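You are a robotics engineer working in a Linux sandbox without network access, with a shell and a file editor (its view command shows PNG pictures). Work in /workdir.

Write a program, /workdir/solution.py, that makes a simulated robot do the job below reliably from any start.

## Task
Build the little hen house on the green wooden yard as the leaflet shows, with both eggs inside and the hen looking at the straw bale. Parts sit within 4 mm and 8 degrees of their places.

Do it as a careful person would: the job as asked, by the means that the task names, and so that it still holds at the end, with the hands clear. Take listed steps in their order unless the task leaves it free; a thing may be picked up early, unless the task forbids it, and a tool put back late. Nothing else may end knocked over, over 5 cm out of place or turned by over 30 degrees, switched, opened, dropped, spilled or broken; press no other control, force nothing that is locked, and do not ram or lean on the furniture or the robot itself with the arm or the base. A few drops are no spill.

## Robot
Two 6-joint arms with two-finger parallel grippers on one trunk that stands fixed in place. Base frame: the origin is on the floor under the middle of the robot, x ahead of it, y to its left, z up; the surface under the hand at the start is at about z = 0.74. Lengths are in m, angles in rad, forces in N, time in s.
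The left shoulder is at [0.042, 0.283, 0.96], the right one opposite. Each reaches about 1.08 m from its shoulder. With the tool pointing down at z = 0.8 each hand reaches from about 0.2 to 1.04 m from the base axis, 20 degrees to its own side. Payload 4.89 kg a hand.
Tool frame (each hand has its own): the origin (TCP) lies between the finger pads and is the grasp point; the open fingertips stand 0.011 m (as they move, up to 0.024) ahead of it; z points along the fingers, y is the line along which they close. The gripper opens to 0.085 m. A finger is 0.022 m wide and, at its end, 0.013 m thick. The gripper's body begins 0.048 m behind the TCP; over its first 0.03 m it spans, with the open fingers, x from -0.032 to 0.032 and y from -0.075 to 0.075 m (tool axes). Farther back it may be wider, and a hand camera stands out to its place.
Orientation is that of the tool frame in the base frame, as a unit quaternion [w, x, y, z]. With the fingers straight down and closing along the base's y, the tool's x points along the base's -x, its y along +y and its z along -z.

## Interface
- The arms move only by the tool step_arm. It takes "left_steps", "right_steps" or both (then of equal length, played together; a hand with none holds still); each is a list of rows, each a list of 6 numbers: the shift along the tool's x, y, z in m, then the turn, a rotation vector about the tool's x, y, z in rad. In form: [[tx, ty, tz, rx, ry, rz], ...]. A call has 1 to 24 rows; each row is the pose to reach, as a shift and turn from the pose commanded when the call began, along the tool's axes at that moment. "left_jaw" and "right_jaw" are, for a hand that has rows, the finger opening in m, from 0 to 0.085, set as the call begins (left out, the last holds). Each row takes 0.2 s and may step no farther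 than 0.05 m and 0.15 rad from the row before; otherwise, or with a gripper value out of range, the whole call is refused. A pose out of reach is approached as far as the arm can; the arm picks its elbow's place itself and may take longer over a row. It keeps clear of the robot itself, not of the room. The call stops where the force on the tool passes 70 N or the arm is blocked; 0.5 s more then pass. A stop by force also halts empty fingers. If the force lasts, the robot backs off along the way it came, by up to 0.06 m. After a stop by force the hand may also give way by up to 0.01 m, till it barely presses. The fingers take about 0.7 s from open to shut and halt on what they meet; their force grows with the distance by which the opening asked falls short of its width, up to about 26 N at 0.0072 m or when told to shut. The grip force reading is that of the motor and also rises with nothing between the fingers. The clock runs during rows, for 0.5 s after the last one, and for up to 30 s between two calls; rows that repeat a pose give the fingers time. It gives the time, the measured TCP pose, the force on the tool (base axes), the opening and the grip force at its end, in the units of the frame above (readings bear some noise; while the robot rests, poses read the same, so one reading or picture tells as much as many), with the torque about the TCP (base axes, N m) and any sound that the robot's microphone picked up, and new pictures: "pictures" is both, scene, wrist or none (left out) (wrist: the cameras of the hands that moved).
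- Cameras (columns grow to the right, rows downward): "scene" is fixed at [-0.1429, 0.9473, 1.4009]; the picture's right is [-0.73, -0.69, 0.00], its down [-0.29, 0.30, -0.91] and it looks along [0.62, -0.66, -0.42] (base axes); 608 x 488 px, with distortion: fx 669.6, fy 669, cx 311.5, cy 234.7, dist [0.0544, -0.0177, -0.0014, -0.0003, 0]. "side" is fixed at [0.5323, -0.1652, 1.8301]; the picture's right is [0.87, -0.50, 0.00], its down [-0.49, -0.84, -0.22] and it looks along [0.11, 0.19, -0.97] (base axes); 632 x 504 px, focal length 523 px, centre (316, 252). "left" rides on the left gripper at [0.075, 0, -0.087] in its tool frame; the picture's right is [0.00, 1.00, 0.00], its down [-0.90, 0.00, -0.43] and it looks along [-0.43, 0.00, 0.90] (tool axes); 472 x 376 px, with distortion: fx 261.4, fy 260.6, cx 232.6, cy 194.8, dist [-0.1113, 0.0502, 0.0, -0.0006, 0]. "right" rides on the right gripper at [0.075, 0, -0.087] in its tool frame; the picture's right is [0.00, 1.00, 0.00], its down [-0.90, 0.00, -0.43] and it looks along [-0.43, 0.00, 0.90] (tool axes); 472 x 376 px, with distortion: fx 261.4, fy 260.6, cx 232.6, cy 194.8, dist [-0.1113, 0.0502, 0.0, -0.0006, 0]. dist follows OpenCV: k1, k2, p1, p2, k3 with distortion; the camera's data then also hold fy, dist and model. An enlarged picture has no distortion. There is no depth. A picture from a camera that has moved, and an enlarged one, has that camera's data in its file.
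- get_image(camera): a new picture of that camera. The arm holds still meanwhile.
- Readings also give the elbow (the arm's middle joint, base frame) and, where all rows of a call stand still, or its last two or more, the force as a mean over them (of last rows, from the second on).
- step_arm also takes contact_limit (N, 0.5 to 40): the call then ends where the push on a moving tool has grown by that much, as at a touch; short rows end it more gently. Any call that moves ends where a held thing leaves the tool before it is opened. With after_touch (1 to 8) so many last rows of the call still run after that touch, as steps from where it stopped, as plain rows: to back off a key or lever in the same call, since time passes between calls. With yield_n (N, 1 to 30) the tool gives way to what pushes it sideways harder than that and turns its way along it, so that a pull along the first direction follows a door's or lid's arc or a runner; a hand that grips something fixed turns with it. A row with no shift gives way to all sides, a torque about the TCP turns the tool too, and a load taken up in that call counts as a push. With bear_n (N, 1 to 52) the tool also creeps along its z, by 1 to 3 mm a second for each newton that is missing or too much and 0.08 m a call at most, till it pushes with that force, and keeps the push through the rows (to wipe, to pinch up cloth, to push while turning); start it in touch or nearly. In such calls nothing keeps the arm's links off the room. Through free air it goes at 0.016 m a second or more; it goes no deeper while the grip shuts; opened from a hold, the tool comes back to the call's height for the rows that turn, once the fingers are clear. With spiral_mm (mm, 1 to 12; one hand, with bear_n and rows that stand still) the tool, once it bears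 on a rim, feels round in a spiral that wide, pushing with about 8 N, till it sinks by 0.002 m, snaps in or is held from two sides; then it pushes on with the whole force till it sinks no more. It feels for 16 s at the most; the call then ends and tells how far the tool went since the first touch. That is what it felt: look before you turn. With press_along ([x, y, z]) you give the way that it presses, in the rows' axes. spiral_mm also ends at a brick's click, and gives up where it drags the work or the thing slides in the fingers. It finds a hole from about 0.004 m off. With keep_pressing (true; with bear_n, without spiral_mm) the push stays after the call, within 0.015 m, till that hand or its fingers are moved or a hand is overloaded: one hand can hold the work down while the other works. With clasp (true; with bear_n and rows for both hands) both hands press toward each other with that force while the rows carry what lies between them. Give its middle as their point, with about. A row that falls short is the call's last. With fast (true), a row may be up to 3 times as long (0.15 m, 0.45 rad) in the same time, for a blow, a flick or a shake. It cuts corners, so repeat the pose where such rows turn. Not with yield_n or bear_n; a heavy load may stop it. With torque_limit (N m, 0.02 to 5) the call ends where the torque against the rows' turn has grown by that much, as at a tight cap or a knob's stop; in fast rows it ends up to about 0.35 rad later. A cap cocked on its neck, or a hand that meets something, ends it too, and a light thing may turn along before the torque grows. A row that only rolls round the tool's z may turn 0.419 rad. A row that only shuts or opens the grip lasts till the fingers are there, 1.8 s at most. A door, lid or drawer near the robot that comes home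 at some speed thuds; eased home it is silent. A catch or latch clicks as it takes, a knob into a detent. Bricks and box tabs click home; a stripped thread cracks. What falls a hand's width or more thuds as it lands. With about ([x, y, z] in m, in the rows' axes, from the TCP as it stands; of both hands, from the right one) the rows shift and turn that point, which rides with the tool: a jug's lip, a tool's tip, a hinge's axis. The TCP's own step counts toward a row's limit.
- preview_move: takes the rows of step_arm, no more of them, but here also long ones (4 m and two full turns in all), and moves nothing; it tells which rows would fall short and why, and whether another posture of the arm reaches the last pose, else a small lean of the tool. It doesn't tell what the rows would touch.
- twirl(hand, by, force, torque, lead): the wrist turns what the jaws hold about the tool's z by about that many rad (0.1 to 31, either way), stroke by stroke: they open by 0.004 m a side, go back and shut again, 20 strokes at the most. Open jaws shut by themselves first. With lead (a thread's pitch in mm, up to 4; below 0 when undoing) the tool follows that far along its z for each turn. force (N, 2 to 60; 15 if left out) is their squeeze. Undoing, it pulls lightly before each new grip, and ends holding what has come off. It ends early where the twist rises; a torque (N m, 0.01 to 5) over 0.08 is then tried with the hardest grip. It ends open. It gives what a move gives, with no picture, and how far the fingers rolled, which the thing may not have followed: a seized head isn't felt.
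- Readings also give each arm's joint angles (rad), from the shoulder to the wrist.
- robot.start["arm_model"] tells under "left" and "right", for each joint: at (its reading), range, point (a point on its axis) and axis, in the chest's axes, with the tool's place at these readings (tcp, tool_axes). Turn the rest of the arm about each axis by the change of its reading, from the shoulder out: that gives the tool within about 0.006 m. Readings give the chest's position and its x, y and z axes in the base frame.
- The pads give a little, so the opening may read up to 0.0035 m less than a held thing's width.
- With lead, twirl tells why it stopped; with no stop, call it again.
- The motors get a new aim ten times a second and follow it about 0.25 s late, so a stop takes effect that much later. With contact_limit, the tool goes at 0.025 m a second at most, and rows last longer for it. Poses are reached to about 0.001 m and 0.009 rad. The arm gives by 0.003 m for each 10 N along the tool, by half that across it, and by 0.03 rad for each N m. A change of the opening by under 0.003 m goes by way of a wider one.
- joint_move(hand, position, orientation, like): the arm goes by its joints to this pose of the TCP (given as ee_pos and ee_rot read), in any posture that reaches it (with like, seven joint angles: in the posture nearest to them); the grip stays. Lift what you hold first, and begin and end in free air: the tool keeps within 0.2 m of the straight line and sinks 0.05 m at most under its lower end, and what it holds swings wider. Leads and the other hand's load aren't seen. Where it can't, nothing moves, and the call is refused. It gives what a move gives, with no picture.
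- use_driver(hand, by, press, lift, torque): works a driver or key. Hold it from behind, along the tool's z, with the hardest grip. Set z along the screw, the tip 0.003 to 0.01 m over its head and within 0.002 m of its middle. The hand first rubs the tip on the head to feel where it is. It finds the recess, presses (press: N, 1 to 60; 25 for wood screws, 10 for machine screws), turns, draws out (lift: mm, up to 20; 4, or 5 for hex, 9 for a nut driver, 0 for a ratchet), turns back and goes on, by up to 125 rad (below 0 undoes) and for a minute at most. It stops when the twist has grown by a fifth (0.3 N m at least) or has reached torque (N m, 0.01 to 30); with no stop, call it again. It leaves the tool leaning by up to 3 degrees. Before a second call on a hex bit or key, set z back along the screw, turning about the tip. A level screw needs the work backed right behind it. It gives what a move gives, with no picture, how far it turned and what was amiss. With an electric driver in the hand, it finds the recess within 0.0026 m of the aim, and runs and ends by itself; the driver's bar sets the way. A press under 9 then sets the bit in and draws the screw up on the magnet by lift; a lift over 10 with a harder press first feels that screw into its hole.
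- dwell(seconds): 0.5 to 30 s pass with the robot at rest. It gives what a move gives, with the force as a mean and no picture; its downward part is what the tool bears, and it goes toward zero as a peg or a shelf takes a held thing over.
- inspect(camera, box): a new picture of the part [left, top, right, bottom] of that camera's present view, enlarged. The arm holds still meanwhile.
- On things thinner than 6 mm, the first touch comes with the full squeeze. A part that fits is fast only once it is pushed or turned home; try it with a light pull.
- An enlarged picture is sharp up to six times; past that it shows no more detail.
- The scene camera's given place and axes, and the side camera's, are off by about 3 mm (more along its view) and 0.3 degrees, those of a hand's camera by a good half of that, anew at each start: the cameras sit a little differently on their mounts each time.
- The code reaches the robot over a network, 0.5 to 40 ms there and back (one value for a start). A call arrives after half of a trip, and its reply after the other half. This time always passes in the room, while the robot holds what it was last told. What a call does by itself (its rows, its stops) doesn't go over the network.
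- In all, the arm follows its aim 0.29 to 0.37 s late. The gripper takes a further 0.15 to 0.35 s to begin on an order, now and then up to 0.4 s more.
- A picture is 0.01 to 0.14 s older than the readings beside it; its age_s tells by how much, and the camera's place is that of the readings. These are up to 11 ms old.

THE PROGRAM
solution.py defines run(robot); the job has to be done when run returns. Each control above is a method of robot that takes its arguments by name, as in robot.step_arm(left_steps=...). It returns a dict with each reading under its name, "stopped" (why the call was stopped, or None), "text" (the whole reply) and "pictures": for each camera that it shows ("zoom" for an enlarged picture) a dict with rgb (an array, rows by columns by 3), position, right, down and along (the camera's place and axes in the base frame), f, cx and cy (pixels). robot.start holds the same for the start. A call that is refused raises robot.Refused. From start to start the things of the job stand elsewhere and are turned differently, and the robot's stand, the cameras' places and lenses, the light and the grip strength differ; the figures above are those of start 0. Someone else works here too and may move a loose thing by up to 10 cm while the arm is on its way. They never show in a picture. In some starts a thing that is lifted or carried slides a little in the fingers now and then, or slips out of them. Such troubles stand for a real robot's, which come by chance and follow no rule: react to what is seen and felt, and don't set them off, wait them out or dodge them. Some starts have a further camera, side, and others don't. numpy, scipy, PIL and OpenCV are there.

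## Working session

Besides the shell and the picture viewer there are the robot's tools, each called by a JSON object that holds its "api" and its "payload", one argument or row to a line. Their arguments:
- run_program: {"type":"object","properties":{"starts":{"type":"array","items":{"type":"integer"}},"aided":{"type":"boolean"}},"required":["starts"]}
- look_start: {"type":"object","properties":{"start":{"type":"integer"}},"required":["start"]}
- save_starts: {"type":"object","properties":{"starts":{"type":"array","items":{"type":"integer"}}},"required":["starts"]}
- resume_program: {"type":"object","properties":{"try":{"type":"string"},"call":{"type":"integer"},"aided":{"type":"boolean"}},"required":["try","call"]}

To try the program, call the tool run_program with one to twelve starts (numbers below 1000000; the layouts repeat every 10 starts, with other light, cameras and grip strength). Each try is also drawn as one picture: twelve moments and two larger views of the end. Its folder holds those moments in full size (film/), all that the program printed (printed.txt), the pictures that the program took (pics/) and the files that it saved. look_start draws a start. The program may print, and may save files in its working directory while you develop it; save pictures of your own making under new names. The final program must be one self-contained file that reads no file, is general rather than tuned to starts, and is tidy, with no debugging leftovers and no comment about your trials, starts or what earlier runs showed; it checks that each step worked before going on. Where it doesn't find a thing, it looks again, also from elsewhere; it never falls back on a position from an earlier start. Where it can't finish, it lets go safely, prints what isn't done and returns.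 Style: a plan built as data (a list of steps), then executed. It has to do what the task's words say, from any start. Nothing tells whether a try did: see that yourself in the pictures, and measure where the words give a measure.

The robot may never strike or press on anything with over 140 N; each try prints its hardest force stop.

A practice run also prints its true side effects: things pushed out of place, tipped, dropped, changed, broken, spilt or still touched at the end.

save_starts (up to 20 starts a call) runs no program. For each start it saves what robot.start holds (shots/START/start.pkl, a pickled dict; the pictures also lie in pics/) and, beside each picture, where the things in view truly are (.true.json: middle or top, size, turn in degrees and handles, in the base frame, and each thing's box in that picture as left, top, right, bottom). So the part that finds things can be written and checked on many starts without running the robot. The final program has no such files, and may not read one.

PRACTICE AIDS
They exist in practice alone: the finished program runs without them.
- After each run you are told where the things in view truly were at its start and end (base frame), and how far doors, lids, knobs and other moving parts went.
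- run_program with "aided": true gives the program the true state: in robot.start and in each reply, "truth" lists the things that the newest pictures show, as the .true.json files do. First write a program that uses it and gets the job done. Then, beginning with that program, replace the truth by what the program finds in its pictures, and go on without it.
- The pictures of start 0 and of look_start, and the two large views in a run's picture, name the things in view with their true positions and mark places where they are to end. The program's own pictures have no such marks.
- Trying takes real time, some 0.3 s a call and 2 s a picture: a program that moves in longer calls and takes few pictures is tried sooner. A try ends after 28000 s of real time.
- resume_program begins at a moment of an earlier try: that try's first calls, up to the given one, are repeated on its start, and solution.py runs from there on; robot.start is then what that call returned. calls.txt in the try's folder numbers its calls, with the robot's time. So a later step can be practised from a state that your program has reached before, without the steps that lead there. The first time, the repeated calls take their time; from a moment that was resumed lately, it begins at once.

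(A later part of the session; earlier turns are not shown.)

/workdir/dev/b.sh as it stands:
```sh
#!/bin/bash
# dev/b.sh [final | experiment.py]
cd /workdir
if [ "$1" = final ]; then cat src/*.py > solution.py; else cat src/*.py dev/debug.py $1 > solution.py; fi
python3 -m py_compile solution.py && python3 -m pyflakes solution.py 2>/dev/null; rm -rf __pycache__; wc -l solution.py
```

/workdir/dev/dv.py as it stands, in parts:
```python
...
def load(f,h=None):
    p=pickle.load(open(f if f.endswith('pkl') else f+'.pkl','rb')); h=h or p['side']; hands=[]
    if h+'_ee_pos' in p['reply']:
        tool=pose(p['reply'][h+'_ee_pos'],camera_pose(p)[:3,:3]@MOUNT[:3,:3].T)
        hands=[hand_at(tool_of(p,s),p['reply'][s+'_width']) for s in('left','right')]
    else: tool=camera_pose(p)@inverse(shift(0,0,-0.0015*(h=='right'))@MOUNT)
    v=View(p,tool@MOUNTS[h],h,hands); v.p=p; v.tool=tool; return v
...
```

```bash
cd /workdir; for s in 88 89 90 92 93 95; do echo "=== $s"; grep -h "DEV \(READY\|DROP\|FAIL\)\|TROUBLE\| push \| pick_up [lr]" runs/022_start$s/log.txt | sed 's/  */ /g' | grep -v "DEV slipped" | awk '{k=$0; sub(/^[^A-Za-z]*/,"",k); if(k!=p) print; p=k}' | cut -c1-110; done
```

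```text
=== 88
 0/ 3 pick_up right cost 67(17) w 4 tip [-0. 0. 21.] lean 0>-120 cam -180
 32/ 6 DEV READY back gable 0
 42/ 6 DEV DROP [ 24.1 -196.4 125.3] tilt 0.1 yaw 41.0
 91/ 85 pick_up right cost 130(101) w 7 tip [-74. -4. -3.] lean 0>-160 cam 29
 142/ 86 TROUBLE the gable was hemmed in
 163/ 92 DEV READY back gable 1
 173/ 92 DEV DROP [ 5.6 -76.2 124.7] tilt 0.1 yaw 59.5
 280/ 134 pick_up right cost 137(94) w 69 tip [-3. 4. 14.] lean 0>-100 cam 52
 341/ 135 TROUBLE the gable was hemmed in
 388/ 170 pick_up right cost 94(71) w 68 tip [-9. 5. 18.] lean 0>-133 cam -132
 481/ 178 DEV READY back gable 2
 494/ 179 DEV DROP [-81.4 35.6 125.1] tilt 0.0 yaw 66.4
 549/ 194 pick_up right cost 67(18) w 4 tip [ 0. 0. 50.] lean 3>85 cam -180
 583/ 198 DEV READY left wall 0
 595/ 198 DEV DROP [ 41. -101.1 124.8] tilt 0.4 yaw -124.3
 649/ 241 pick_up right cost 80(46) w 79 tip [ 9. 1. 40.] lean 12>180 cam 88
 759/ 264 DEV READY left wall 1
 773/ 264 DEV DROP [ 24.7 -116. 123.7] tilt 0.2 yaw 63.2
 833/ 393 pick_up right cost 69(36) w 79 tip [-1. -4. 40.] lean 5>-120 cam -18
 948/ 417 DEV READY left wall 2
 959/ 417 DEV DROP [-104.1 -124.1 126. ] tilt 0.1 yaw -166.2
=== 89
 0/ 4 pick_up right cost 71(23) w 4 tip [ 0. 0. 56.] lean 2>87 cam -180
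 33/ 8 DEV READY front wall 0
 40/ 8 DEV DROP [ 12.3 -101.7 125.2] tilt 0.0 yaw 59.3
 96/ 53 pick_up left cost 104(68) w 79 tip [-38. 1. 40.] lean 0>-160 cam 80
 200/ 62 DEV READY front wall 1
 210/ 62 DEV DROP [ 69. -170. 123.8] tilt 0.1 yaw 28.2
 258/ 189 pick_up right cost 96(69) w 79 tip [-40. 1. 40.] lean 5>76 cam -118
 359/ 200 DEV READY front wall 2
 372/ 200 DEV DROP [ -89.1 -148.3 125.8] tilt 0.2 yaw 58.2
 408/ 208 pick_up left cost 67(17) w 4 tip [-0. 0. 21.] lean 0>16 cam 180
 447/ 211 DEV READY back gable 0
 457/ 212 DEV DROP [ 45.5 -231.6 125.9] tilt 0.2 yaw 26.0
 511/ 256 pick_up right cost 119(94) w 40 tip [-36. -4. 7.] lean 0>8 cam 5
 585/ 257 TROUBLE the gable was hemmed in
 631/ 349 pick_up right cost 72(42) w 66 tip [18. 10. 21.] lean 0>-46 cam 126
 737/ 368 DEV READY back gable 1
 746/ 368 DEV DROP [ 44.2 -75.2 124.8] tilt 0.1 yaw 61.1
 792/ 388 pick_up right cost 135(106) w 35 tip [-36. -8. 7.] lean 0>-102 cam -148
 826/ 389 TROUBLE the fingers missed the gable
 881/ 420 push right [ 108.5 -123.9 -23. ] tilt 180.0 yaw -104.4 by [15. 58. 0.]
 925/ 420 TROUBLE the gable was hemmed in
 980/ 444 pick_up left cost 161(126) w 18 tip [57. -2. 7.] lean 0>116 cam -100
1030/ 445 TROUBLE the gable was hemmed in
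1081/ 477 pick_up right cost 48(23) w 4 tip [ 6. 0. 10.] lean 4>105 cam -67
1160/ 484 DEV READY back gable 2
1176/ 485 DEV DROP [-61.5 53.2 125. ] tilt 0.1 yaw -162.6
=== 90
 0/ 3 pick_up right cost 69(17) w 4 tip [-0. 0. 21.] lean 0>43 cam 180
 31/ 7 DEV READY back gable 0
 45/ 7 DEV DROP [ 21.3 -111.1 124.6] tilt 0.2 yaw 48.7
 91/ 25 pick_up right cost 84(53) w 66 tip [-11. -4. 18.] lean 0>57 cam 77
 139/ 26 TROUBLE the gable was hemmed in
 183/ 52 pick_up right cost 99(71) w 69 tip [ 8. 5. 18.] lean 0>132 cam -46
 253/ 60 DEV READY back gable 1
 266/ 60 DEV DROP [ 17.9 -57.2 125.5] tilt 0.2 yaw -108.5
 326/ 233 pick_up left cost 88(53) w 59 tip [-1. 1. 20.] lean 0>46 cam 58
 432/ 250 DEV READY back gable 2
 441/ 251 DEV DROP [ -69.6 -159.4 125.3] tilt 0.3 yaw 55.9
 497/ 267 pick_up right cost 70(18) w 4 tip [ 0. 0. 50.] lean 2>88 cam -180
 540/ 274 DEV READY back wall 0
 554/ 275 DEV DROP [ 54.1 -274. 125.2] tilt 0.2 yaw -158.8
 595/ 561 pick_up right cost 92(60) w 79 tip [-39. 3. 40.] lean 12>-114 cam 137
 698/ 569 DEV READY back wall 1
 707/ 569 DEV DROP [ 8.7 -74.8 124.8] tilt 0.2 yaw -123.2
 769/1112 pick_up right cost 88(55) w 79 tip [-9. 0. 40.] lean 0>81 cam -107
 900/1137 DEV READY back wall 2
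 910/1137 DEV DROP [-100.6 -148.9 125.1] tilt 0.4 yaw -119.6
=== 92
 0/ 4 pick_up left cost 67(17) w 4 tip [-0. 0. 21.] lean 0>173 cam -180
 11/ 4 TROUBLE the gable isn't where it was
 65/ 21 pick_up left cost 74(24) w 4 tip [-0. 0. 27.] lean 0>180 cam 180
 102/ 24 DEV READY back gable 0
 114/ 25 DEV DROP [ 80.9 -248.8 125.4] tilt 0.2 yaw -178.6
 261/ 122 pick_up left cost 128(65) w 4 tip [-0. 0. 43.] lean 15>-95 cam 175
 320/ 125 DEV READY back gable 1
 332/ 126 DEV DROP [ 29.2 -218.1 125.3] tilt 0.1 yaw -141.0
 392/ 193 pick_up right cost 120(93) w 60 tip [ -1. -4. -17.] lean 0>149 cam -38
 450/ 194 TROUBLE the gable was hemmed in
 493/ 275 pick_up right cost 152(111) w 66 tip [ 5. -1. 15.] lean 0>177 cam -158
 599/ 292 DEV READY back gable 2
 609/ 293 DEV DROP [ -68. -182.5 126.2] tilt 0.1 yaw 60.9
 666/ 310 pick_up right cost 72(23) w 4 tip [ 0. 0. 56.] lean 2>91 cam -180
 697/ 314 DEV READY front wall 0
 706/ 314 DEV DROP [ 65.1 -184.2 125.9] tilt 0.1 yaw -159.6
 755/ 361 pick_up right cost 83(59) w 79 tip [39. -4. 40.] lean 7>-15 cam -106
 841/ 370 DEV READY front wall 1
 852/ 370 DEV DROP [ 62.7 -152.6 124.1] tilt 0.3 yaw 13.8
 910/ 616 pick_up right cost 101(68) w 79 tip [-38. 1. 40.] lean 6>112 cam 113
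1017/ 626 DEV READY front wall 2
1026/ 626 DEV DROP [-79.8 12.1 124.7] tilt 0.3 yaw 48.4
=== 93
 0/ 6 pick_up right cost 68(18) w 4 tip [ 0. 0. 50.] lean 2>88 cam -180
 33/ 9 DEV READY back wall 0
 48/ 9 DEV DROP [ 35.3 -136.7 124.2] tilt 0.0 yaw -126.1
 197/ 432 push left [ 51.6 -127.5 2.3] tilt 180.0 yaw -141.6 by [-47. -37. 0.]
 252/ 433 TROUBLE the plain wall was hemmed in
 313/ 841 pick_up right cost 40(17) w 4 tip [-0. 0. 21.] lean 0>-16 cam -180
 374/ 842 TROUBLE the plain wall was hemmed in
 421/1256 pick_up right cost 64(41) w 79 tip [-8. 8. 40.] lean 3>-168 cam -167
 532/1282 DEV READY back wall 1
 544/1283 DEV DROP [ 63.4 -104.6 125. ] tilt 0.4 yaw 37.5
 590/1629 pick_up right cost 147(100) w 79 tip [43. -2. 40.] lean 38>-4 cam -3
 662/1634 TROUBLE the left hand has no free way
 708/1642 DEV READY back wall 2
 719/1642 DEV DROP [-90.1 1. 126.4] tilt 0.3 yaw -160.7
 781/1657 pick_up left cost 60(12) w 4 tip [-0. 0. 5.] lean 0>91 cam -180
=== 95
 0/ 4 pick_up right cost 77(23) w 4 tip [ 0. 0. 56.] lean 3>91 cam 180
 37/ 7 DEV READY front wall 0
 46/ 8 DEV DROP [ 46. -149.7 125.5] tilt 0.1 yaw -146.9
 96/ 36 pick_up right cost 179(147) w 41 tip [36. -6. 9.] lean 0>123 cam 139
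 130/ 37 TROUBLE the doorway wall was hemmed in
 168/ 45 TROUBLE the doorway wall has shifted far in the fingers
 213/ 158 pick_up left cost 180(76) w 4 tip [-41. 0. 67.] lean 88>-17 cam 72
 301/ 161 DEV READY front wall 1
 312/ 162 DEV DROP [ -2.6 -79.3 125.8] tilt 0.1 yaw -108.6
 361/ 192 pick_up left cost 104(70) w 79 tip [-43. 3. 40.] lean 11>-38 cam 142
 447/ 200 DEV READY front wall 2
 458/ 200 DEV DROP [ -66.2 -184.3 124.4] tilt 0.2 yaw 18.8
 488/ 208 pick_up right cost 83(17) w 4 tip [ 5. 0. 22.] lean 15>-1 cam 180
 516/ 210 DEV READY back gable 0
 525/ 211 DEV DROP [ 40.8 -110. 125. ] tilt 0.1 yaw -116.9
 571/ 343 pick_up right cost 90(53) w 59 tip [ 1. 1. 21.] lean 0>-98 cam -105
 689/ 362 DEV READY back gable 1
 698/ 362 DEV DROP [-19.5 -54. 125.6] tilt 0.2 yaw -110.7
 751/ 378 pick_up right cost 80(15) w 4 tip [ 7. 0. 14.] lean 10>65 cam -105
 774/ 379 TROUBLE the gable slipped out of the fingers
 814/ 426 pick_up left cost 99(62) w 66 tip [10. -1. 18.] lean 0>104 cam 102
 886/ 438 TROUBLE the gable slipped out of the fingers
 934/ 496 pick_up right cost 96(60) w 66 tip [10. -1. 18.] lean 0>102 cam -70
1043/ 513 DEV READY back gable 2
1053/ 514 DEV DROP [-90.1 21.1 124.5] tilt 0.3 yaw 42.5
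```

```bash
cd /workdir; rm -rf /tmp/src_023; cp -r src /tmp/src_023; dev/b.sh final; python3 dev/lint.py; head -40 solution.py; grep -n "open(\|pickle\|import " solution.py; df -h /workdir | tail -1; du -sh runs
```

```text
2151 solution.py
unused def run
undefined set()
longest 134
"""Builds the hen house from the leaflet.

The parts are found by fitting their outlines to the hand cameras' pictures. Each step of PLAN takes one part,
measures how it lies in the fingers while the other hand watches, feels it into its place and checks it there.
"""
import contextlib
import functools
import itertools
from collections import Counter
from dataclasses import dataclass, field, replace

import cv2
import numpy as np
from scipy.optimize import linear_sum_assignment
from scipy.spatial import ConvexHull
from scipy.spatial.transform import Rotation

MM = 0.001
DEG = np.pi / 180
X, Y, Z = np.eye(3)
GREEN, BLUE, GREY, WOOD, PINK, YELLOW, ORANGE, ANY = range(8)


# ---------------------------------------------------------------- poses

def pose(position=(0, 0, 0), rotation=np.eye(3)):
    matrix = np.eye(4)
    matrix[:3, :3], matrix[:3, 3] = rotation, position
    return matrix


def shift(x=0.0, y=0.0, z=0.0):
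    return pose((x, y, z))


def shift_mm(x=0.0, y=0.0, z=0.0):
    return shift(x * MM, y * MM, z * MM)


def from_rotvec(vector):
6:import contextlib
7:import functools
8:import itertools
9:from collections import Counter
10:from dataclasses import dataclass, field, replace
12:import cv2
13:import numpy as np
14:from scipy.optimize import linear_sum_assignment
15:from scipy.spatial import ConvexHull
16:from scipy.spatial.transform import Rotation
/dev/vda        252G  6.2G   75G   8% /
4.7G	runs
```

{"api": "run_program", "payload": {
  "starts": [100,101,102,103,104,105,106,107,108,109]
}}

```text
start 100: the program ran to its end; ended at 1696 s after 756 calls; force stops 0; side effects: none; picture: runs/023_start100/film.png
truly, at the start (base frame, m): grooved post middle [0.61, 0.202, 0.805], turned -90.0 degrees; grooved post middle [0.685, 0.202, 0.805], turned -90.0 degrees; grooved post middle [0.76, 0.202, 0.805], turned -90.0 degrees; grooved post middle [0.835, 0.202, 0.805], turned -90.0 degrees; plain wall middle [0.808, -0.235, 0.791], turned 0.0 degrees; window wall middle [0.808, -0.279, 0.791], turned 0.0 degrees; doorway wall middle [0.808, -0.323, 0.791], turned 0.0 degrees; window wall middle [0.808, -0.367, 0.791], turned 0.0 degrees; ceiling frame middle [0.669, 0.388, 0.753], turned 20.0 degrees; roof gable middle [0.808, -0.145, 0.786], turned 0.0 degrees; roof gable middle [0.808, -0.189, 0.786], turned 0.0 degrees; hen house roof middle [0.849, 0.422, 0.786], turned 92.0 degrees; weather vane middle [0.584, -0.122, 0.756], turned -77.0 degrees; nesting block middle [0.874, -0.067, 0.758], turned 94.0 degrees; wooden egg middle [0.68, -0.265, 0.776], turned -90.0 degrees; wooden egg middle [0.608, -0.265, 0.776], turned -90.0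 degrees
truly, at the end (base frame, m): grooved post middle [0.675, -0.035, 0.809], turned -90.0 degrees; grooved post middle [0.675, 0.085, 0.809], turned -90.0 degrees; grooved post middle [0.775, 0.085, 0.809], turned -91.0 degrees; grooved post middle [0.775, -0.035, 0.809], turned -90.0 degrees; plain wall middle [0.775, 0.026, 0.813], turned 90.0 degrees; window wall middle [0.724, 0.085, 0.813], turned 0.0 degrees; doorway wall middle [0.674, 0.025, 0.813], turned 90.0 degrees; window wall middle [0.725, -0.034, 0.813], turned 0.0 degrees; ceiling frame middle [0.725, 0.024, 0.859], turned -90.0 degrees; roof gable middle [0.775, 0.024, 0.884], turned 90.0 degrees; roof gable middle [0.676, 0.025, 0.884], turned 90.0 degrees; hen house roof middle [0.726, 0.025, 0.896], turned 90.0 degrees; weather vane middle [0.727, 0.024, 0.95], turned -90.0 degrees; nesting block middle [0.725, 0.025, 0.778], turned 90.0 degrees; wooden egg middle [0.725, 0.042, 0.797], turned -87.0 degrees; wooden egg middle [0.725, 0.009, 0.797], turned -91.0 degrees
weather vane: the weather vane was hemmed in
All parts have been put in.

start 101: the program ran to its end; ended at 1657 s after 784 calls; force stops 0; side effects: none; picture: runs/023_start101/film.png
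truly, at the start (base frame, m): grooved post middle [0.66, 0.252, 0.805], turned -90.0 degrees; grooved post middle [0.735, 0.252, 0.805], turned -90.0 degrees; grooved post middle [0.81, 0.252, 0.805], turned -90.0 degrees; grooved post middle [0.885, 0.252, 0.805], turned -90.0 degrees; plain wall middle [0.858, -0.185, 0.791], turned 0.0 degrees; window wall middle [0.858, -0.229, 0.791], turned 0.0 degrees; doorway wall middle [0.858, -0.273, 0.791], turned 0.0 degrees; window wall middle [0.858, -0.317, 0.791], turned 0.0 degrees; ceiling frame middle [0.684, 0.44, 0.753], turned -27.0 degrees; roof gable middle [0.858, -0.095, 0.786], turned 0.0 degrees; roof gable middle [0.858, -0.139, 0.786], turned 0.0 degrees; hen house roof middle [0.925, 0.434, 0.786], turned -93.0 degrees; weather vane middle [0.603, -0.202, 0.765], turned -147.0 degrees; nesting block middle [0.787, -0.394, 0.75], turned 22.0 degrees; wooden egg middle [0.73, -0.215, 0.776], turned -90.0 degrees; wooden egg middle [0.658, -0.215, 0.776], turned -90.0 degrees
truly, at the end (base frame, m): grooved post middle [0.725, 0.015, 0.809], turned -90.0 degrees; grooved post middle [0.725, 0.135, 0.809], turned -90.0 degrees; grooved post middle [0.825, 0.135, 0.809], turned -90.0 degrees; grooved post middle [0.825, 0.015, 0.809], turned -90.0 degrees; plain wall middle [0.824, 0.076, 0.813], turned 90.0 degrees; window wall middle [0.774, 0.136, 0.813], turned 0.0 degrees; doorway wall middle [0.724, 0.075, 0.813], turned 90.0 degrees; window wall middle [0.775, 0.015, 0.813], turned 0.0 degrees; ceiling frame middle [0.776, 0.075, 0.859], turned -90.0 degrees; roof gable middle [0.825, 0.074, 0.884], turned 90.0 degrees; roof gable middle [0.726, 0.075, 0.885], turned 90.0 degrees; hen house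 roof middle [0.776, 0.075, 0.896], turned -90.0 degrees; weather vane middle [0.776, 0.074, 0.95], turned -90.0 degrees; nesting block middle [0.775, 0.075, 0.778], turned 90.0 degrees; wooden egg middle [0.774, 0.091, 0.797], turned -87.0 degrees; wooden egg middle [0.774, 0.059, 0.797], turned -91.0 degrees
All parts have been put in.

start 102: the program ran to its end; ended at 2292 s after 994 calls; force stops 0; side effects: none; picture: runs/023_start102/film.png
truly, at the start (base frame, m): grooved post middle [0.56, 0.302, 0.805], turned -90.0 degrees; grooved post middle [0.635, 0.302, 0.805], turned -90.0 degrees; grooved post middle [0.71, 0.302, 0.805], turned -90.0 degrees; grooved post middle [0.785, 0.302, 0.805], turned -90.0 degrees; plain wall middle [0.758, -0.135, 0.791], turned 0.0 degrees; window wall middle [0.758, -0.179, 0.791], turned 0.0 degrees; doorway wall middle [0.758, -0.223, 0.791], turned 0.0 degrees; window wall middle [0.758, -0.267, 0.791], turned 0.0 degrees; ceiling frame middle [0.572, 0.497, 0.753], turned 65.0 degrees; roof gable middle [0.758, -0.045, 0.786], turned 0.0 degrees; roof gable middle [0.758, -0.089, 0.786], turned 0.0 degrees; hen house roof middle [0.795, 0.533, 0.786], turned 14.0 degrees; weather vane middle [0.664, -0.214, 0.77], turned -92.0 degrees; nesting block middle [0.849, 0.058, 0.758], turned -140.0 degrees; wooden egg middle [0.63, -0.165, 0.776], turned -90.0 degrees; wooden egg middle [0.558, -0.165, 0.776], turned -90.0 degrees
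truly, at the end (base frame, m): grooved post middle [0.625, 0.185, 0.809], turned -90.0 degrees; grooved post middle [0.625, 0.065, 0.809], turned -180.0 degrees; grooved post middle [0.725, 0.185, 0.809], turned -90.0 degrees; grooved post middle [0.725, 0.065, 0.809], turned -90.0 degrees; plain wall middle [0.725, 0.126, 0.813], turned 90.0 degrees; window wall middle [0.675, 0.185, 0.813], turned 0.0 degrees; doorway wall middle [0.624, 0.126, 0.813], turned 90.0 degrees; window wall middle [0.675, 0.065, 0.813], turned 0.0 degrees; ceiling frame middle [0.674, 0.125, 0.859], turned 90.0 degrees; roof gable middle [0.723, 0.126, 0.884], turned -90.0 degrees; roof gable middle [0.624, 0.125, 0.884], turned -90.0 degrees; hen house roof middle [0.673, 0.126, 0.896], turned 90.0 degrees; weather vane middle [0.673, 0.126, 0.95], turned -90.0 degrees; nesting block middle [0.675, 0.125, 0.778], turned -90.0 degrees; wooden egg middle [0.674, 0.142, 0.797], turned -88.0 degrees; wooden egg middle [0.674, 0.108, 0.797], turned -91.0 degrees
front left post: the post slipped out of the fingers
left wall: the left wall didn't go in
back gable: the gable slipped out of the fingers
weather vane: the weather vane isn't to be seen
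weather vane: the weather vane was hemmed in
All parts have been put in.

start 103: the program ran to its end; ended at 2018 s after 819 calls; force stops 0; side effects: none; picture: runs/023_start103/film.png
truly, at the start (base frame, m): grooved post middle [0.51, 0.302, 0.805], turned -90.0 degrees; grooved post middle [0.585, 0.302, 0.805], turned -90.0 degrees; grooved post middle [0.66, 0.302, 0.805], turned -90.0 degrees; grooved post middle [0.735, 0.302, 0.805], turned -90.0 degrees; plain wall middle [0.708, -0.135, 0.791], turned 0.0 degrees; window wall middle [0.708, -0.179, 0.791], turned 0.0 degrees; doorway wall middle [0.708, -0.223, 0.791], turned 0.0 degrees; window wall middle [0.708, -0.267, 0.791], turned 0.0 degrees; ceiling frame middle [0.538, 0.507, 0.753], turned 8.0 degrees; roof gable middle [0.708, -0.045, 0.786], turned 0.0 degrees; roof gable middle [0.708, -0.089, 0.786], turned 0.0 degrees; hen house roof middle [0.769, 0.485, 0.786], turned 56.0 degrees; weather vane middle [0.807, -0.261, 0.751], turned -133.0 degrees; nesting block middle [0.509, -0.344, 0.75], turned -160.0 degrees; wooden egg middle [0.58, -0.165, 0.776], turned -90.0 degrees; wooden egg middle [0.508, -0.165, 0.776], turned -90.0 degrees
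truly, at the end (base frame, m): grooved post middle [0.575, 0.065, 0.809], turned -90.0 degrees; grooved post middle [0.575, 0.185, 0.809], turned -90.0 degrees; grooved post middle [0.675, 0.185, 0.809], turned -90.0 degrees; grooved post middle [0.675, 0.065, 0.809], turned -90.0 degrees; plain wall middle [0.675, 0.126, 0.813], turned 90.0 degrees; window wall middle [0.625, 0.186, 0.813], turned 0.0 degrees; doorway wall middle [0.575, 0.125, 0.813], turned 90.0 degrees; window wall middle [0.625, 0.065, 0.813], turned 1.0 degrees; ceiling frame middle [0.626, 0.125, 0.859], turned -90.0 degrees; roof gable middle [0.676, 0.125, 0.884], turned -90.0 degrees; roof gable middle [0.576, 0.125, 0.884], turned -90.0 degrees; hen house roof middle [0.626, 0.125, 0.896], turned 90.0 degrees; weather vane middle [0.626, 0.125, 0.95], turned -89.0 degrees; nesting block middle [0.625, 0.125, 0.778], turned -90.0 degrees; wooden egg middle [0.625, 0.141, 0.797], turned -90.0 degrees; wooden egg middle [0.625, 0.109, 0.797], turned -86.0 degrees
front gable: the gable slipped out of the fingers
straw bale: the straw bale slipped out of the fingers
weather vane: the weather vane was hemmed in
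All parts have been put in.

start 104: the program ran to its end; ended at 3014 s after 1187 calls; force stops 0; side effects: none; picture: runs/023_start104/film.png
truly, at the start (base frame, m): grooved post middle [0.61, 0.202, 0.805], turned -90.0 degrees; grooved post middle [0.685, 0.202, 0.805], turned -90.0 degrees; grooved post middle [0.76, 0.202, 0.805], turned -90.0 degrees; grooved post middle [0.835, 0.202, 0.805], turned -90.0 degrees; plain wall middle [0.808, -0.235, 0.791], turned 0.0 degrees; window wall middle [0.808, -0.279, 0.791], turned 0.0 degrees; doorway wall middle [0.808, -0.323, 0.791], turned 0.0 degrees; window wall middle [0.808, -0.367, 0.791], turned 0.0 degrees; ceiling frame middle [0.667, 0.339, 0.753], turned -95.0 degrees; roof gable middle [0.808, -0.145, 0.786], turned 0.0 degrees; roof gable middle [0.808, -0.189, 0.786], turned 0.0 degrees; hen house roof middle [0.841, 0.403, 0.786], turned 96.0 degrees; weather vane middle [0.908, -0.366, 0.751], turned -151.0 degrees; nesting block middle [0.676, -0.151, 0.758], turned 134.0 degrees; wooden egg middle [0.68, -0.265, 0.776], turned -90.0 degrees; wooden egg middle [0.608, -0.265, 0.776], turned -90.0 degrees
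truly, at the end (base frame, m): grooved post middle [0.675, -0.035, 0.809], turned -90.0 degrees; grooved post middle [0.675, 0.085, 0.809], turned -90.0 degrees; grooved post middle [0.775, 0.085, 0.809], turned -90.0 degrees; grooved post middle [0.775, -0.035, 0.809], turned -90.0 degrees; plain wall middle [0.775, 0.026, 0.813], turned 90.0 degrees; window wall middle [0.724, 0.085, 0.813], turned 0.0 degrees; doorway wall middle [0.675, 0.025, 0.813], turned 90.0 degrees; window wall middle [0.726, -0.034, 0.813], turned 0.0 degrees; ceiling frame middle [0.725, 0.024, 0.859], turned -90.0 degrees; roof gable middle [0.775, 0.024, 0.884], turned 90.0 degrees; roof gable middle [0.675, 0.024, 0.884], turned 90.0 degrees; hen house roof middle [0.726, 0.024, 0.896], turned 90.0 degrees; weather vane middle [0.726, 0.024, 0.95], turned -90.0 degrees; nesting block middle [0.725, 0.025, 0.778], turned 89.0 degrees; wooden egg middle [0.724, 0.041, 0.797], turned -88.0 degrees; wooden egg middle [0.724, 0.009, 0.797], turned -93.0 degrees
back wall: the plain wall slipped out of the fingers
front wall: the doorway wall slipped out of the fingers
front wall: the doorway wall has shifted far in the fingers
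front wall: the doorway wall slipped out of the fingers
front wall: the doorway wall slipped out of the fingers
front wall: the doorway wall was hemmed in
weather vane: the fingers missed the weather vane
weather vane: the weather vane was hemmed in
All parts have been put in.

start 105: the program ran to its end; ended at 1753 s after 824 calls; force stops 0; side effects: none; picture: runs/023_start105/film.png
truly, at the start (base frame, m): grooved post middle [0.71, 0.152, 0.805], turned -90.0 degrees; grooved post middle [0.785, 0.152, 0.805], turned -90.0 degrees; grooved post middle [0.86, 0.152, 0.805], turned -90.0 degrees; grooved post middle [0.935, 0.152, 0.805], turned -90.0 degrees; plain wall middle [0.908, -0.285, 0.791], turned 0.0 degrees; window wall middle [0.908, -0.329, 0.791], turned 0.0 degrees; doorway wall middle [0.908, -0.373, 0.791], turned 0.0 degrees; window wall middle [0.908, -0.417, 0.791], turned 0.0 degrees; ceiling frame middle [0.73, 0.344, 0.753], turned 75.0 degrees; roof gable middle [0.908, -0.195, 0.786], turned 0.0 degrees; roof gable middle [0.908, -0.239, 0.786], turned 0.0 degrees; hen house roof middle [0.958, 0.312, 0.786], turned -169.0 degrees; weather vane middle [0.816, -0.451, 0.749], turned 128.0 degrees; nesting block middle [0.78, -0.22, 0.758], turned -90.0 degrees; wooden egg middle [0.78, -0.315, 0.776], turned -90.0 degrees; wooden egg middle [0.708, -0.315, 0.776], turned -90.0 degrees
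truly, at the end (base frame, m): grooved post middle [0.774, -0.085, 0.809], turned -90.0 degrees; grooved post middle [0.774, 0.035, 0.809], turned -90.0 degrees; grooved post middle [0.875, 0.035, 0.809], turned -90.0 degrees; grooved post middle [0.874, -0.085, 0.809], turned -90.0 degrees; plain wall middle [0.875, -0.025, 0.813], turned 90.0 degrees; window wall middle [0.824, 0.035, 0.813], turned 0.0 degrees; doorway wall middle [0.774, -0.025, 0.813], turned 90.0 degrees; window wall middle [0.824, -0.086, 0.813], turned 0.0 degrees; ceiling frame middle [0.825, -0.025, 0.859], turned 90.0 degrees; roof gable middle [0.875, -0.025, 0.884], turned 90.0 degrees; roof gable middle [0.775, -0.025, 0.884], turned 90.0 degrees; hen house roof middle [0.825, -0.025, 0.896], turned -90.0 degrees; weather vane middle [0.825, -0.024, 0.95], turned -90.0 degrees; nesting block middle [0.825, -0.025, 0.778], turned -90.0 degrees; wooden egg middle [0.824, -0.01, 0.797], turned -88.0 degrees; wooden egg middle [0.824, -0.042, 0.797], turned -88.0 degrees
weather vane: the weather vane was hemmed in
All parts have been put in.

start 106: the program ran to its end; ended at 1695 s after 764 calls; force stops 0; side effects: none; picture: runs/023_start106/film.png
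truly, at the start (base frame, m): grooved post middle [0.56, 0.252, 0.805], turned -90.0 degrees; grooved post middle [0.635, 0.252, 0.805], turned -90.0 degrees; grooved post middle [0.71, 0.252, 0.805], turned -90.0 degrees; grooved post middle [0.785, 0.252, 0.805], turned -90.0 degrees; plain wall middle [0.758, -0.184, 0.791], turned 0.0 degrees; window wall middle [0.758, -0.228, 0.791], turned 0.0 degrees; doorway wall middle [0.758, -0.272, 0.791], turned 0.0 degrees; window wall middle [0.758, -0.316, 0.791], turned 0.0 degrees; ceiling frame middle [0.593, 0.431, 0.753], turned -73.0 degrees; roof gable middle [0.758, -0.095, 0.786], turned 0.0 degrees; roof gable middle [0.758, -0.139, 0.786], turned 0.0 degrees; hen house roof middle [0.804, 0.442, 0.786], turned 16.0 degrees; weather vane middle [0.598, -0.156, 0.756], turned -68.0 degrees; nesting block middle [0.858, 0.007, 0.757], turned 59.0 degrees; wooden egg middle [0.63, -0.215, 0.776], turned -90.0 degrees; wooden egg middle [0.558, -0.215, 0.776], turned -90.0 degrees
truly, at the end (base frame, m): grooved post middle [0.625, 0.015, 0.809], turned -89.0 degrees; grooved post middle [0.625, 0.136, 0.809], turned -90.0 degrees; grooved post middle [0.725, 0.135, 0.809], turned -89.0 degrees; grooved post middle [0.725, 0.015, 0.809], turned -90.0 degrees; plain wall middle [0.725, 0.076, 0.813], turned 90.0 degrees; window wall middle [0.675, 0.136, 0.813], turned 0.0 degrees; doorway wall middle [0.625, 0.075, 0.813], turned 90.0 degrees; window wall middle [0.675, 0.015, 0.813], turned 0.0 degrees; ceiling frame middle [0.675, 0.075, 0.859], turned -90.0 degrees; roof gable middle [0.725, 0.076, 0.884], turned 90.0 degrees; roof gable middle [0.625, 0.075, 0.884], turned 90.0 degrees; hen house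 roof middle [0.676, 0.075, 0.896], turned 91.0 degrees; weather vane middle [0.676, 0.075, 0.95], turned -89.0 degrees; nesting block middle [0.675, 0.075, 0.778], turned 90.0 degrees; wooden egg middle [0.675, 0.091, 0.797], turned -88.0 degrees; wooden egg middle [0.675, 0.059, 0.797], turned -89.0 degrees
ceiling frame: the place for the ceiling frame has moved
All parts have been put in.

start 107: the program ran to its end; ended at 1517 s after 656 calls; force stops 0; side effects: none; picture: runs/023_start107/film.png
truly, at the start (base frame, m): grooved post middle [0.71, 0.102, 0.805], turned -90.0 degrees; grooved post middle [0.785, 0.102, 0.805], turned -90.0 degrees; grooved post middle [0.86, 0.102, 0.805], turned -90.0 degrees; grooved post middle [0.935, 0.102, 0.805], turned -90.0 degrees; plain wall middle [0.908, -0.334, 0.791], turned 0.0 degrees; window wall middle [0.908, -0.378, 0.791], turned 0.0 degrees; doorway wall middle [0.908, -0.422, 0.791], turned 0.0 degrees; window wall middle [0.908, -0.466, 0.791], turned 0.0 degrees; ceiling frame middle [0.746, 0.289, 0.753], turned 92.0 degrees; roof gable middle [0.908, -0.245, 0.786], turned 0.0 degrees; roof gable middle [0.908, -0.289, 0.786], turned 0.0 degrees; hen house roof middle [0.953, 0.313, 0.786], turned 65.0 degrees; weather vane middle [0.748, -0.304, 0.756], turned -75.0 degrees; nesting block middle [0.778, -0.545, 0.75], turned -95.0 degrees; wooden egg middle [0.78, -0.365, 0.776], turned -90.0 degrees; wooden egg middle [0.708, -0.365, 0.776], turned -90.0 degrees
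truly, at the end (base frame, m): grooved post middle [0.775, -0.135, 0.809], turned -90.0 degrees; grooved post middle [0.775, -0.015, 0.809], turned -90.0 degrees; grooved post middle [0.875, -0.014, 0.809], turned -90.0 degrees; grooved post middle [0.875, -0.134, 0.809], turned 0.0 degrees; plain wall middle [0.875, -0.074, 0.813], turned 90.0 degrees; window wall middle [0.825, -0.015, 0.813], turned 0.0 degrees; doorway wall middle [0.776, -0.075, 0.813], turned 90.0 degrees; window wall middle [0.825, -0.134, 0.813], turned 0.0 degrees; ceiling frame middle [0.825, -0.075, 0.859], turned 90.0 degrees; roof gable middle [0.876, -0.074, 0.884], turned 90.0 degrees; roof gable middle [0.776, -0.075, 0.884], turned 90.0 degrees; hen house roof middle [0.825, -0.074, 0.896], turned 90.0 degrees; weather vane middle [0.826, -0.075, 0.95], turned -89.0 degrees; nesting block middle [0.825, -0.074, 0.778], turned -90.0 degrees; wooden egg middle [0.824, -0.058, 0.797], turned -91.0 degrees; wooden egg middle [0.825, -0.09, 0.797], turned -89.0 degrees
All parts have been put in.

start 108: the program ran to its end; ended at 1988 s after 874 calls; force stops 0; side effects: none; picture: runs/023_start108/film.png
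truly, at the start (base frame, m): grooved post middle [0.61, 0.102, 0.805], turned -90.0 degrees; grooved post middle [0.685, 0.102, 0.805], turned -90.0 degrees; grooved post middle [0.76, 0.102, 0.805], turned -90.0 degrees; grooved post middle [0.835, 0.102, 0.805], turned -90.0 degrees; plain wall middle [0.808, -0.335, 0.791], turned 0.0 degrees; window wall middle [0.808, -0.379, 0.791], turned 0.0 degrees; doorway wall middle [0.808, -0.423, 0.791], turned 0.0 degrees; window wall middle [0.808, -0.467, 0.791], turned 0.0 degrees; ceiling frame middle [0.638, 0.245, 0.753], turned -90.0 degrees; roof gable middle [0.808, -0.245, 0.786], turned 0.0 degrees; roof gable middle [0.808, -0.289, 0.786], turned 0.0 degrees; hen house roof middle [0.865, 0.274, 0.789], turned -70.0 degrees; weather vane middle [0.832, -0.179, 0.756], turned -75.0 degrees; nesting block middle [0.932, -0.152, 0.75], turned -78.0 degrees; wooden egg middle [0.68, -0.365, 0.776], turned -90.0 degrees; wooden egg middle [0.608, -0.365, 0.776], turned -90.0 degrees
truly, at the end (base frame, m): grooved post middle [0.676, -0.134, 0.809], turned -90.0 degrees; grooved post middle [0.675, -0.014, 0.809], turned -90.0 degrees; grooved post middle [0.775, -0.014, 0.809], turned -90.0 degrees; grooved post middle [0.776, -0.134, 0.809], turned -90.0 degrees; plain wall middle [0.775, -0.074, 0.813], turned 90.0 degrees; window wall middle [0.726, -0.014, 0.813], turned 0.0 degrees; doorway wall middle [0.675, -0.075, 0.813], turned 91.0 degrees; window wall middle [0.726, -0.134, 0.813], turned 0.0 degrees; ceiling frame middle [0.725, -0.074, 0.859], turned -90.0 degrees; roof gable middle [0.774, -0.074, 0.884], turned 90.0 degrees; roof gable middle [0.674, -0.075, 0.884], turned 90.0 degrees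; hen house roof middle [0.724, -0.074, 0.896], turned -90.0 degrees; weather vane middle [0.724, -0.074, 0.95], turned -90.0 degrees; nesting block middle [0.726, -0.074, 0.778], turned -90.0 degrees; wooden egg middle [0.726, -0.057, 0.797], turned -92.0 degrees; wooden egg middle [0.726, -0.09, 0.797], turned -89.0 degrees
back wall: the back wall didn't go in
back wall: the plain wall has shifted far in the fingers
ceiling frame: the fingers missed the ceiling frame
All parts have been put in.

start 109: the program ran to its end; ended at 1637 s after 767 calls; force stops 0; side effects: none; picture: runs/023_start109/film.png
truly, at the start (base frame, m): grooved post middle [0.56, 0.302, 0.805], turned -90.0 degrees; grooved post middle [0.635, 0.302, 0.805], turned -90.0 degrees; grooved post middle [0.71, 0.302, 0.805], turned -90.0 degrees; grooved post middle [0.785, 0.302, 0.805], turned -90.0 degrees; plain wall middle [0.758, -0.135, 0.791], turned 0.0 degrees; window wall middle [0.758, -0.179, 0.791], turned 0.0 degrees; doorway wall middle [0.758, -0.223, 0.791], turned 0.0 degrees; window wall middle [0.758, -0.267, 0.791], turned 0.0 degrees; ceiling frame middle [0.588, 0.445, 0.753], turned -90.0 degrees; roof gable middle [0.758, -0.045, 0.786], turned 0.0 degrees; roof gable middle [0.758, -0.089, 0.786], turned 0.0 degrees; hen house roof middle [0.798, 0.446, 0.79], turned 99.0 degrees; weather vane middle [0.506, -0.264, 0.765], turned -45.0 degrees; nesting block middle [0.517, -0.09, 0.758], turned -95.0 degrees; wooden egg middle [0.63, -0.165, 0.776], turned -90.0 degrees; wooden egg middle [0.558, -0.165, 0.776], turned -90.0 degrees
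truly, at the end (base frame, m): grooved post middle [0.624, 0.065, 0.809], turned -90.0 degrees; grooved post middle [0.625, 0.185, 0.809], turned -90.0 degrees; grooved post middle [0.724, 0.185, 0.809], turned -90.0 degrees; grooved post middle [0.725, 0.065, 0.809], turned -91.0 degrees; plain wall middle [0.724, 0.124, 0.813], turned 90.0 degrees; window wall middle [0.675, 0.186, 0.813], turned 0.0 degrees; doorway wall middle [0.624, 0.125, 0.813], turned 90.0 degrees; window wall middle [0.674, 0.065, 0.813], turned 0.0 degrees; ceiling frame middle [0.675, 0.126, 0.859], turned -90.0 degrees; roof gable middle [0.726, 0.125, 0.884], turned -90.0 degrees; roof gable middle [0.626, 0.126, 0.884], turned -90.0 degrees; hen house roof middle [0.674, 0.126, 0.896], turned 90.0 degrees; weather vane middle [0.674, 0.125, 0.95], turned -90.0 degrees; nesting block middle [0.674, 0.125, 0.778], turned -90.0 degrees; wooden egg middle [0.674, 0.141, 0.797], turned -90.0 degrees; wooden egg middle [0.675, 0.108, 0.797], turned -89.0 degrees
All parts have been put in.
```

```bash
cd /workdir; cat src/*.py | cmp - solution.py && echo "solution.py = final build"; ls runs/023_start100 runs/023_start100/film; ls runs/023_start100/pics | tail -12; tail -15 runs/023_start100/calls.txt | cut -c1-160; cat dev/m.py
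```

```text
solution.py = final build
runs/023_start100:
calls.txt
film
film.png
pics
printed.txt
solution.py

runs/023_start100/film:
00_0s.png
01_43s.png
02_98s.png
03_159s.png
04_260s.png
05_399s.png
06_622s.png
07_856s.png
08_1053s.png
09_1229s.png
10_1516s.png
11_1696s.png
789_zoom.json
789_zoom.png
805_zoom.json
805_zoom.png
806_zoom.json
806_zoom.png
809_zoom.json
809_zoom.png
812_zoom.json
812_zoom.png
814_zoom.json
814_zoom.png
742 1666.9 s step_arm
743 1667.9 s step_arm
744 1669.3 s step_arm
745 1670.8 s step_arm
746 1673.4 s step_arm
747 1673.4 s inspect
748 1673.4 s inspect
749 1677.1 s step_arm
750 1679.5 s step_arm
751 1679.5 s inspect
752 1685.7 s step_arm
753 1685.7 s inspect
754 1691.6 s step_arm
755 1691.6 s inspect
756 1696.3 s step_arm
import sys,cv2,numpy as np
ims=[cv2.imread(f) for f in sys.argv[1:]]
W=1888; rows=[[]]; 
for f,i in zip(sys.argv[1:],ims):
    cv2.putText(i,f.split('/')[-1][:14],(4,14),0,.5,(255,255,255),1)
    if sum(x.shape[1] for x in rows[-1])+i.shape[1]>W: rows.append([])
    rows[-1].append(i)
out=[]
for r in rows:
    if not r: continue
    h=max(x.shape[0] for x in r); R=np.zeros((h,W,3),np.uint8); x0=0
    for x in r: R[:x.shape[0],x0:x0+x.shape[1]]=x; x0+=x.shape[1]
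    out.append(R)
O=np.vstack(out); used=max(sum(x.shape[1] for x in r) for r in rows)
cv2.imwrite('/workdir/v/m.png',O[:,:used])
```

View /workdir/runs/023_start104/film.png

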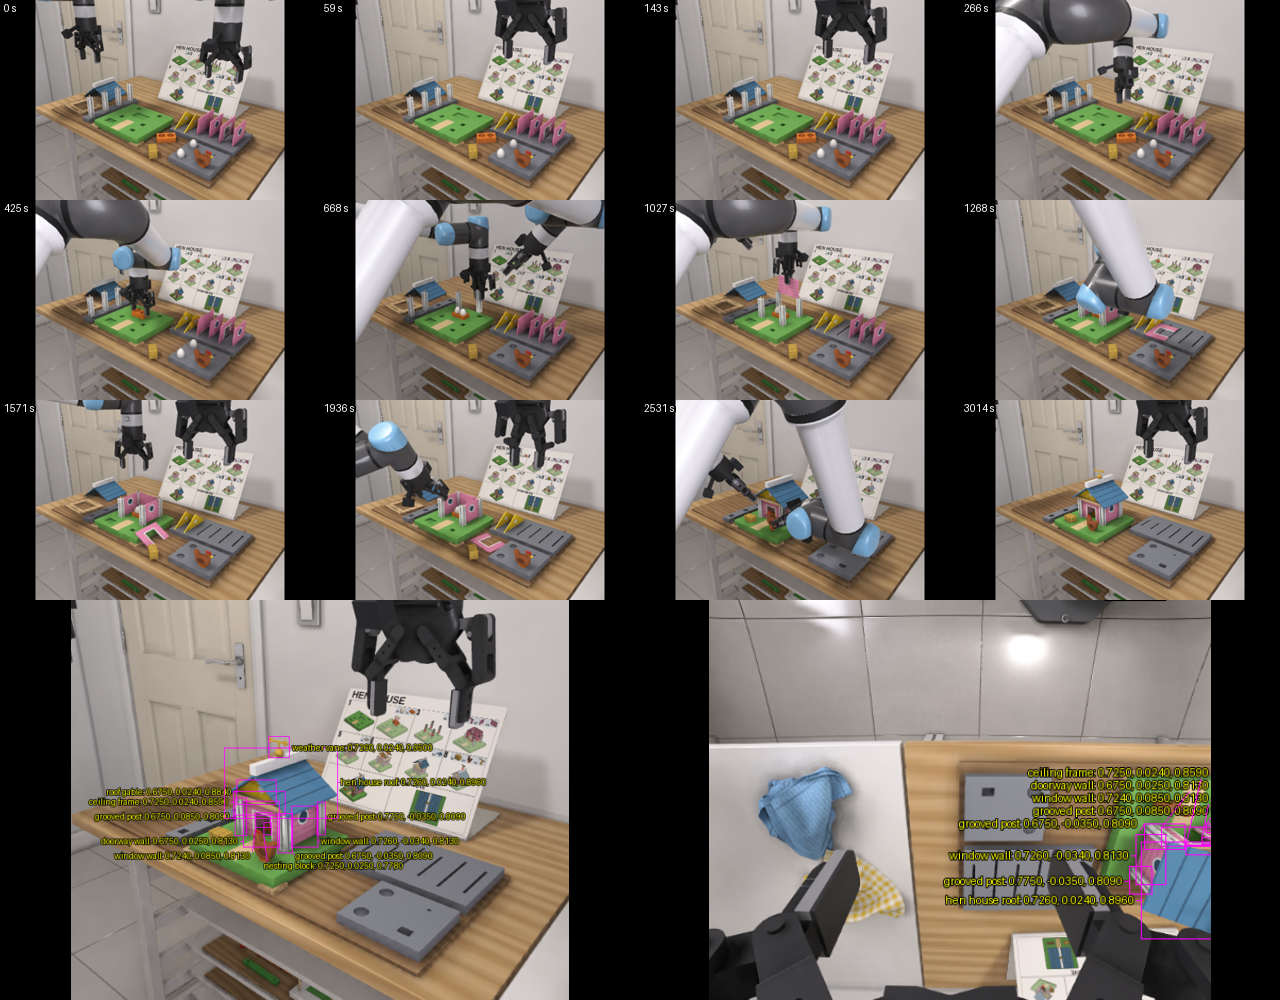

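```bash
cd /workdir; cat > dev/end.py <<'E'
import sys,glob,json,cv2,numpy as np
run=sys.argv[1]; tiles=[]
for d in sorted(glob.glob(f'/workdir/runs/{run}_start*')):
    fs=sorted(glob.glob(d+'/pics/*_zoom.png'),key=lambda f:int(f.split('/')[-1].split('_')[0]))[-3:]
    js=[json.load(open(f[:-3]+'json')) for f in fs]
    k=int(np.argmax([j['along'][0] for j in js]))
    im=cv2.imread(fs[k]); im=cv2.resize(im,(472,376))
    cv2.putText(im,d.split('_')[-1]+' '+fs[k].split('/')[-1],(4,16),0,.55,(0,0,0),3); cv2.putText(im,d.split('_')[-1]+' '+fs[k].split('/')[-1],(4,16),0,.55,(255,255,255),1)
    tiles.append(im); print(d[-8:],[f.split('/')[-1] for f in fs],np.round(js[k]['along'],2))
while len(tiles)%4: tiles.append(np.zeros_like(tiles[0]))
cv2.imwrite('/workdir/v/end.png',np.vstack([np.hstack(tiles[i:i+4]) for i in range(0,len(tiles),4)]))
E
cat runs/023_start100/pics/814_zoom.json | head -c 600; echo; python3 dev/end.py 023
```

```text
{"position": [0.494, 0.1972, 1.0546], "right": [0.64, 0.7684, -0.0027], "down": [0.3259, -0.2683, 0.9065], "along": [0.6959, -0.581, -0.4222], "f": 347.7, "cx": 231.4, "cy": 276.7, "age_s": 0.081}
start100 ['809_zoom.png', '812_zoom.png', '814_zoom.png'] [ 0.7  -0.58 -0.42]
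start101 ['837_zoom.png', '839_zoom.png', '841_zoom.png'] [ 0.7  -0.58 -0.42]
start102 ['1053_zoom.png', '1055_zoom.png', '1057_zoom.png'] [ 0.69  0.58 -0.43]
start103 ['875_zoom.png', '878_zoom.png', '881_zoom.png'] [ 0.69 -0.58 -0.42]
start104 ['1252_zoom.png', '1254_zoom.png', '1256_zoom.png'] [ 0.69  0.58 -0.42]
start105 ['874_zoom.png', '876_zoom.png', '879_zoom.png'] [ 0.7  -0.58 -0.42]
start106 ['817_zoom.png', '820_zoom.png', '823_zoom.png'] [ 0.7  -0.58 -0.42]
start107 ['707_zoom.png', '709_zoom.png', '712_zoom.png'] [ 0.46 -0.78 -0.42]
start108 ['929_zoom.png', '931_zoom.png', '934_zoom.png'] [ 0.45 -0.78 -0.42]
start109 ['818_zoom.png', '821_zoom.png', '823_zoom.png'] [ 0.85 -0.31 -0.42]
```

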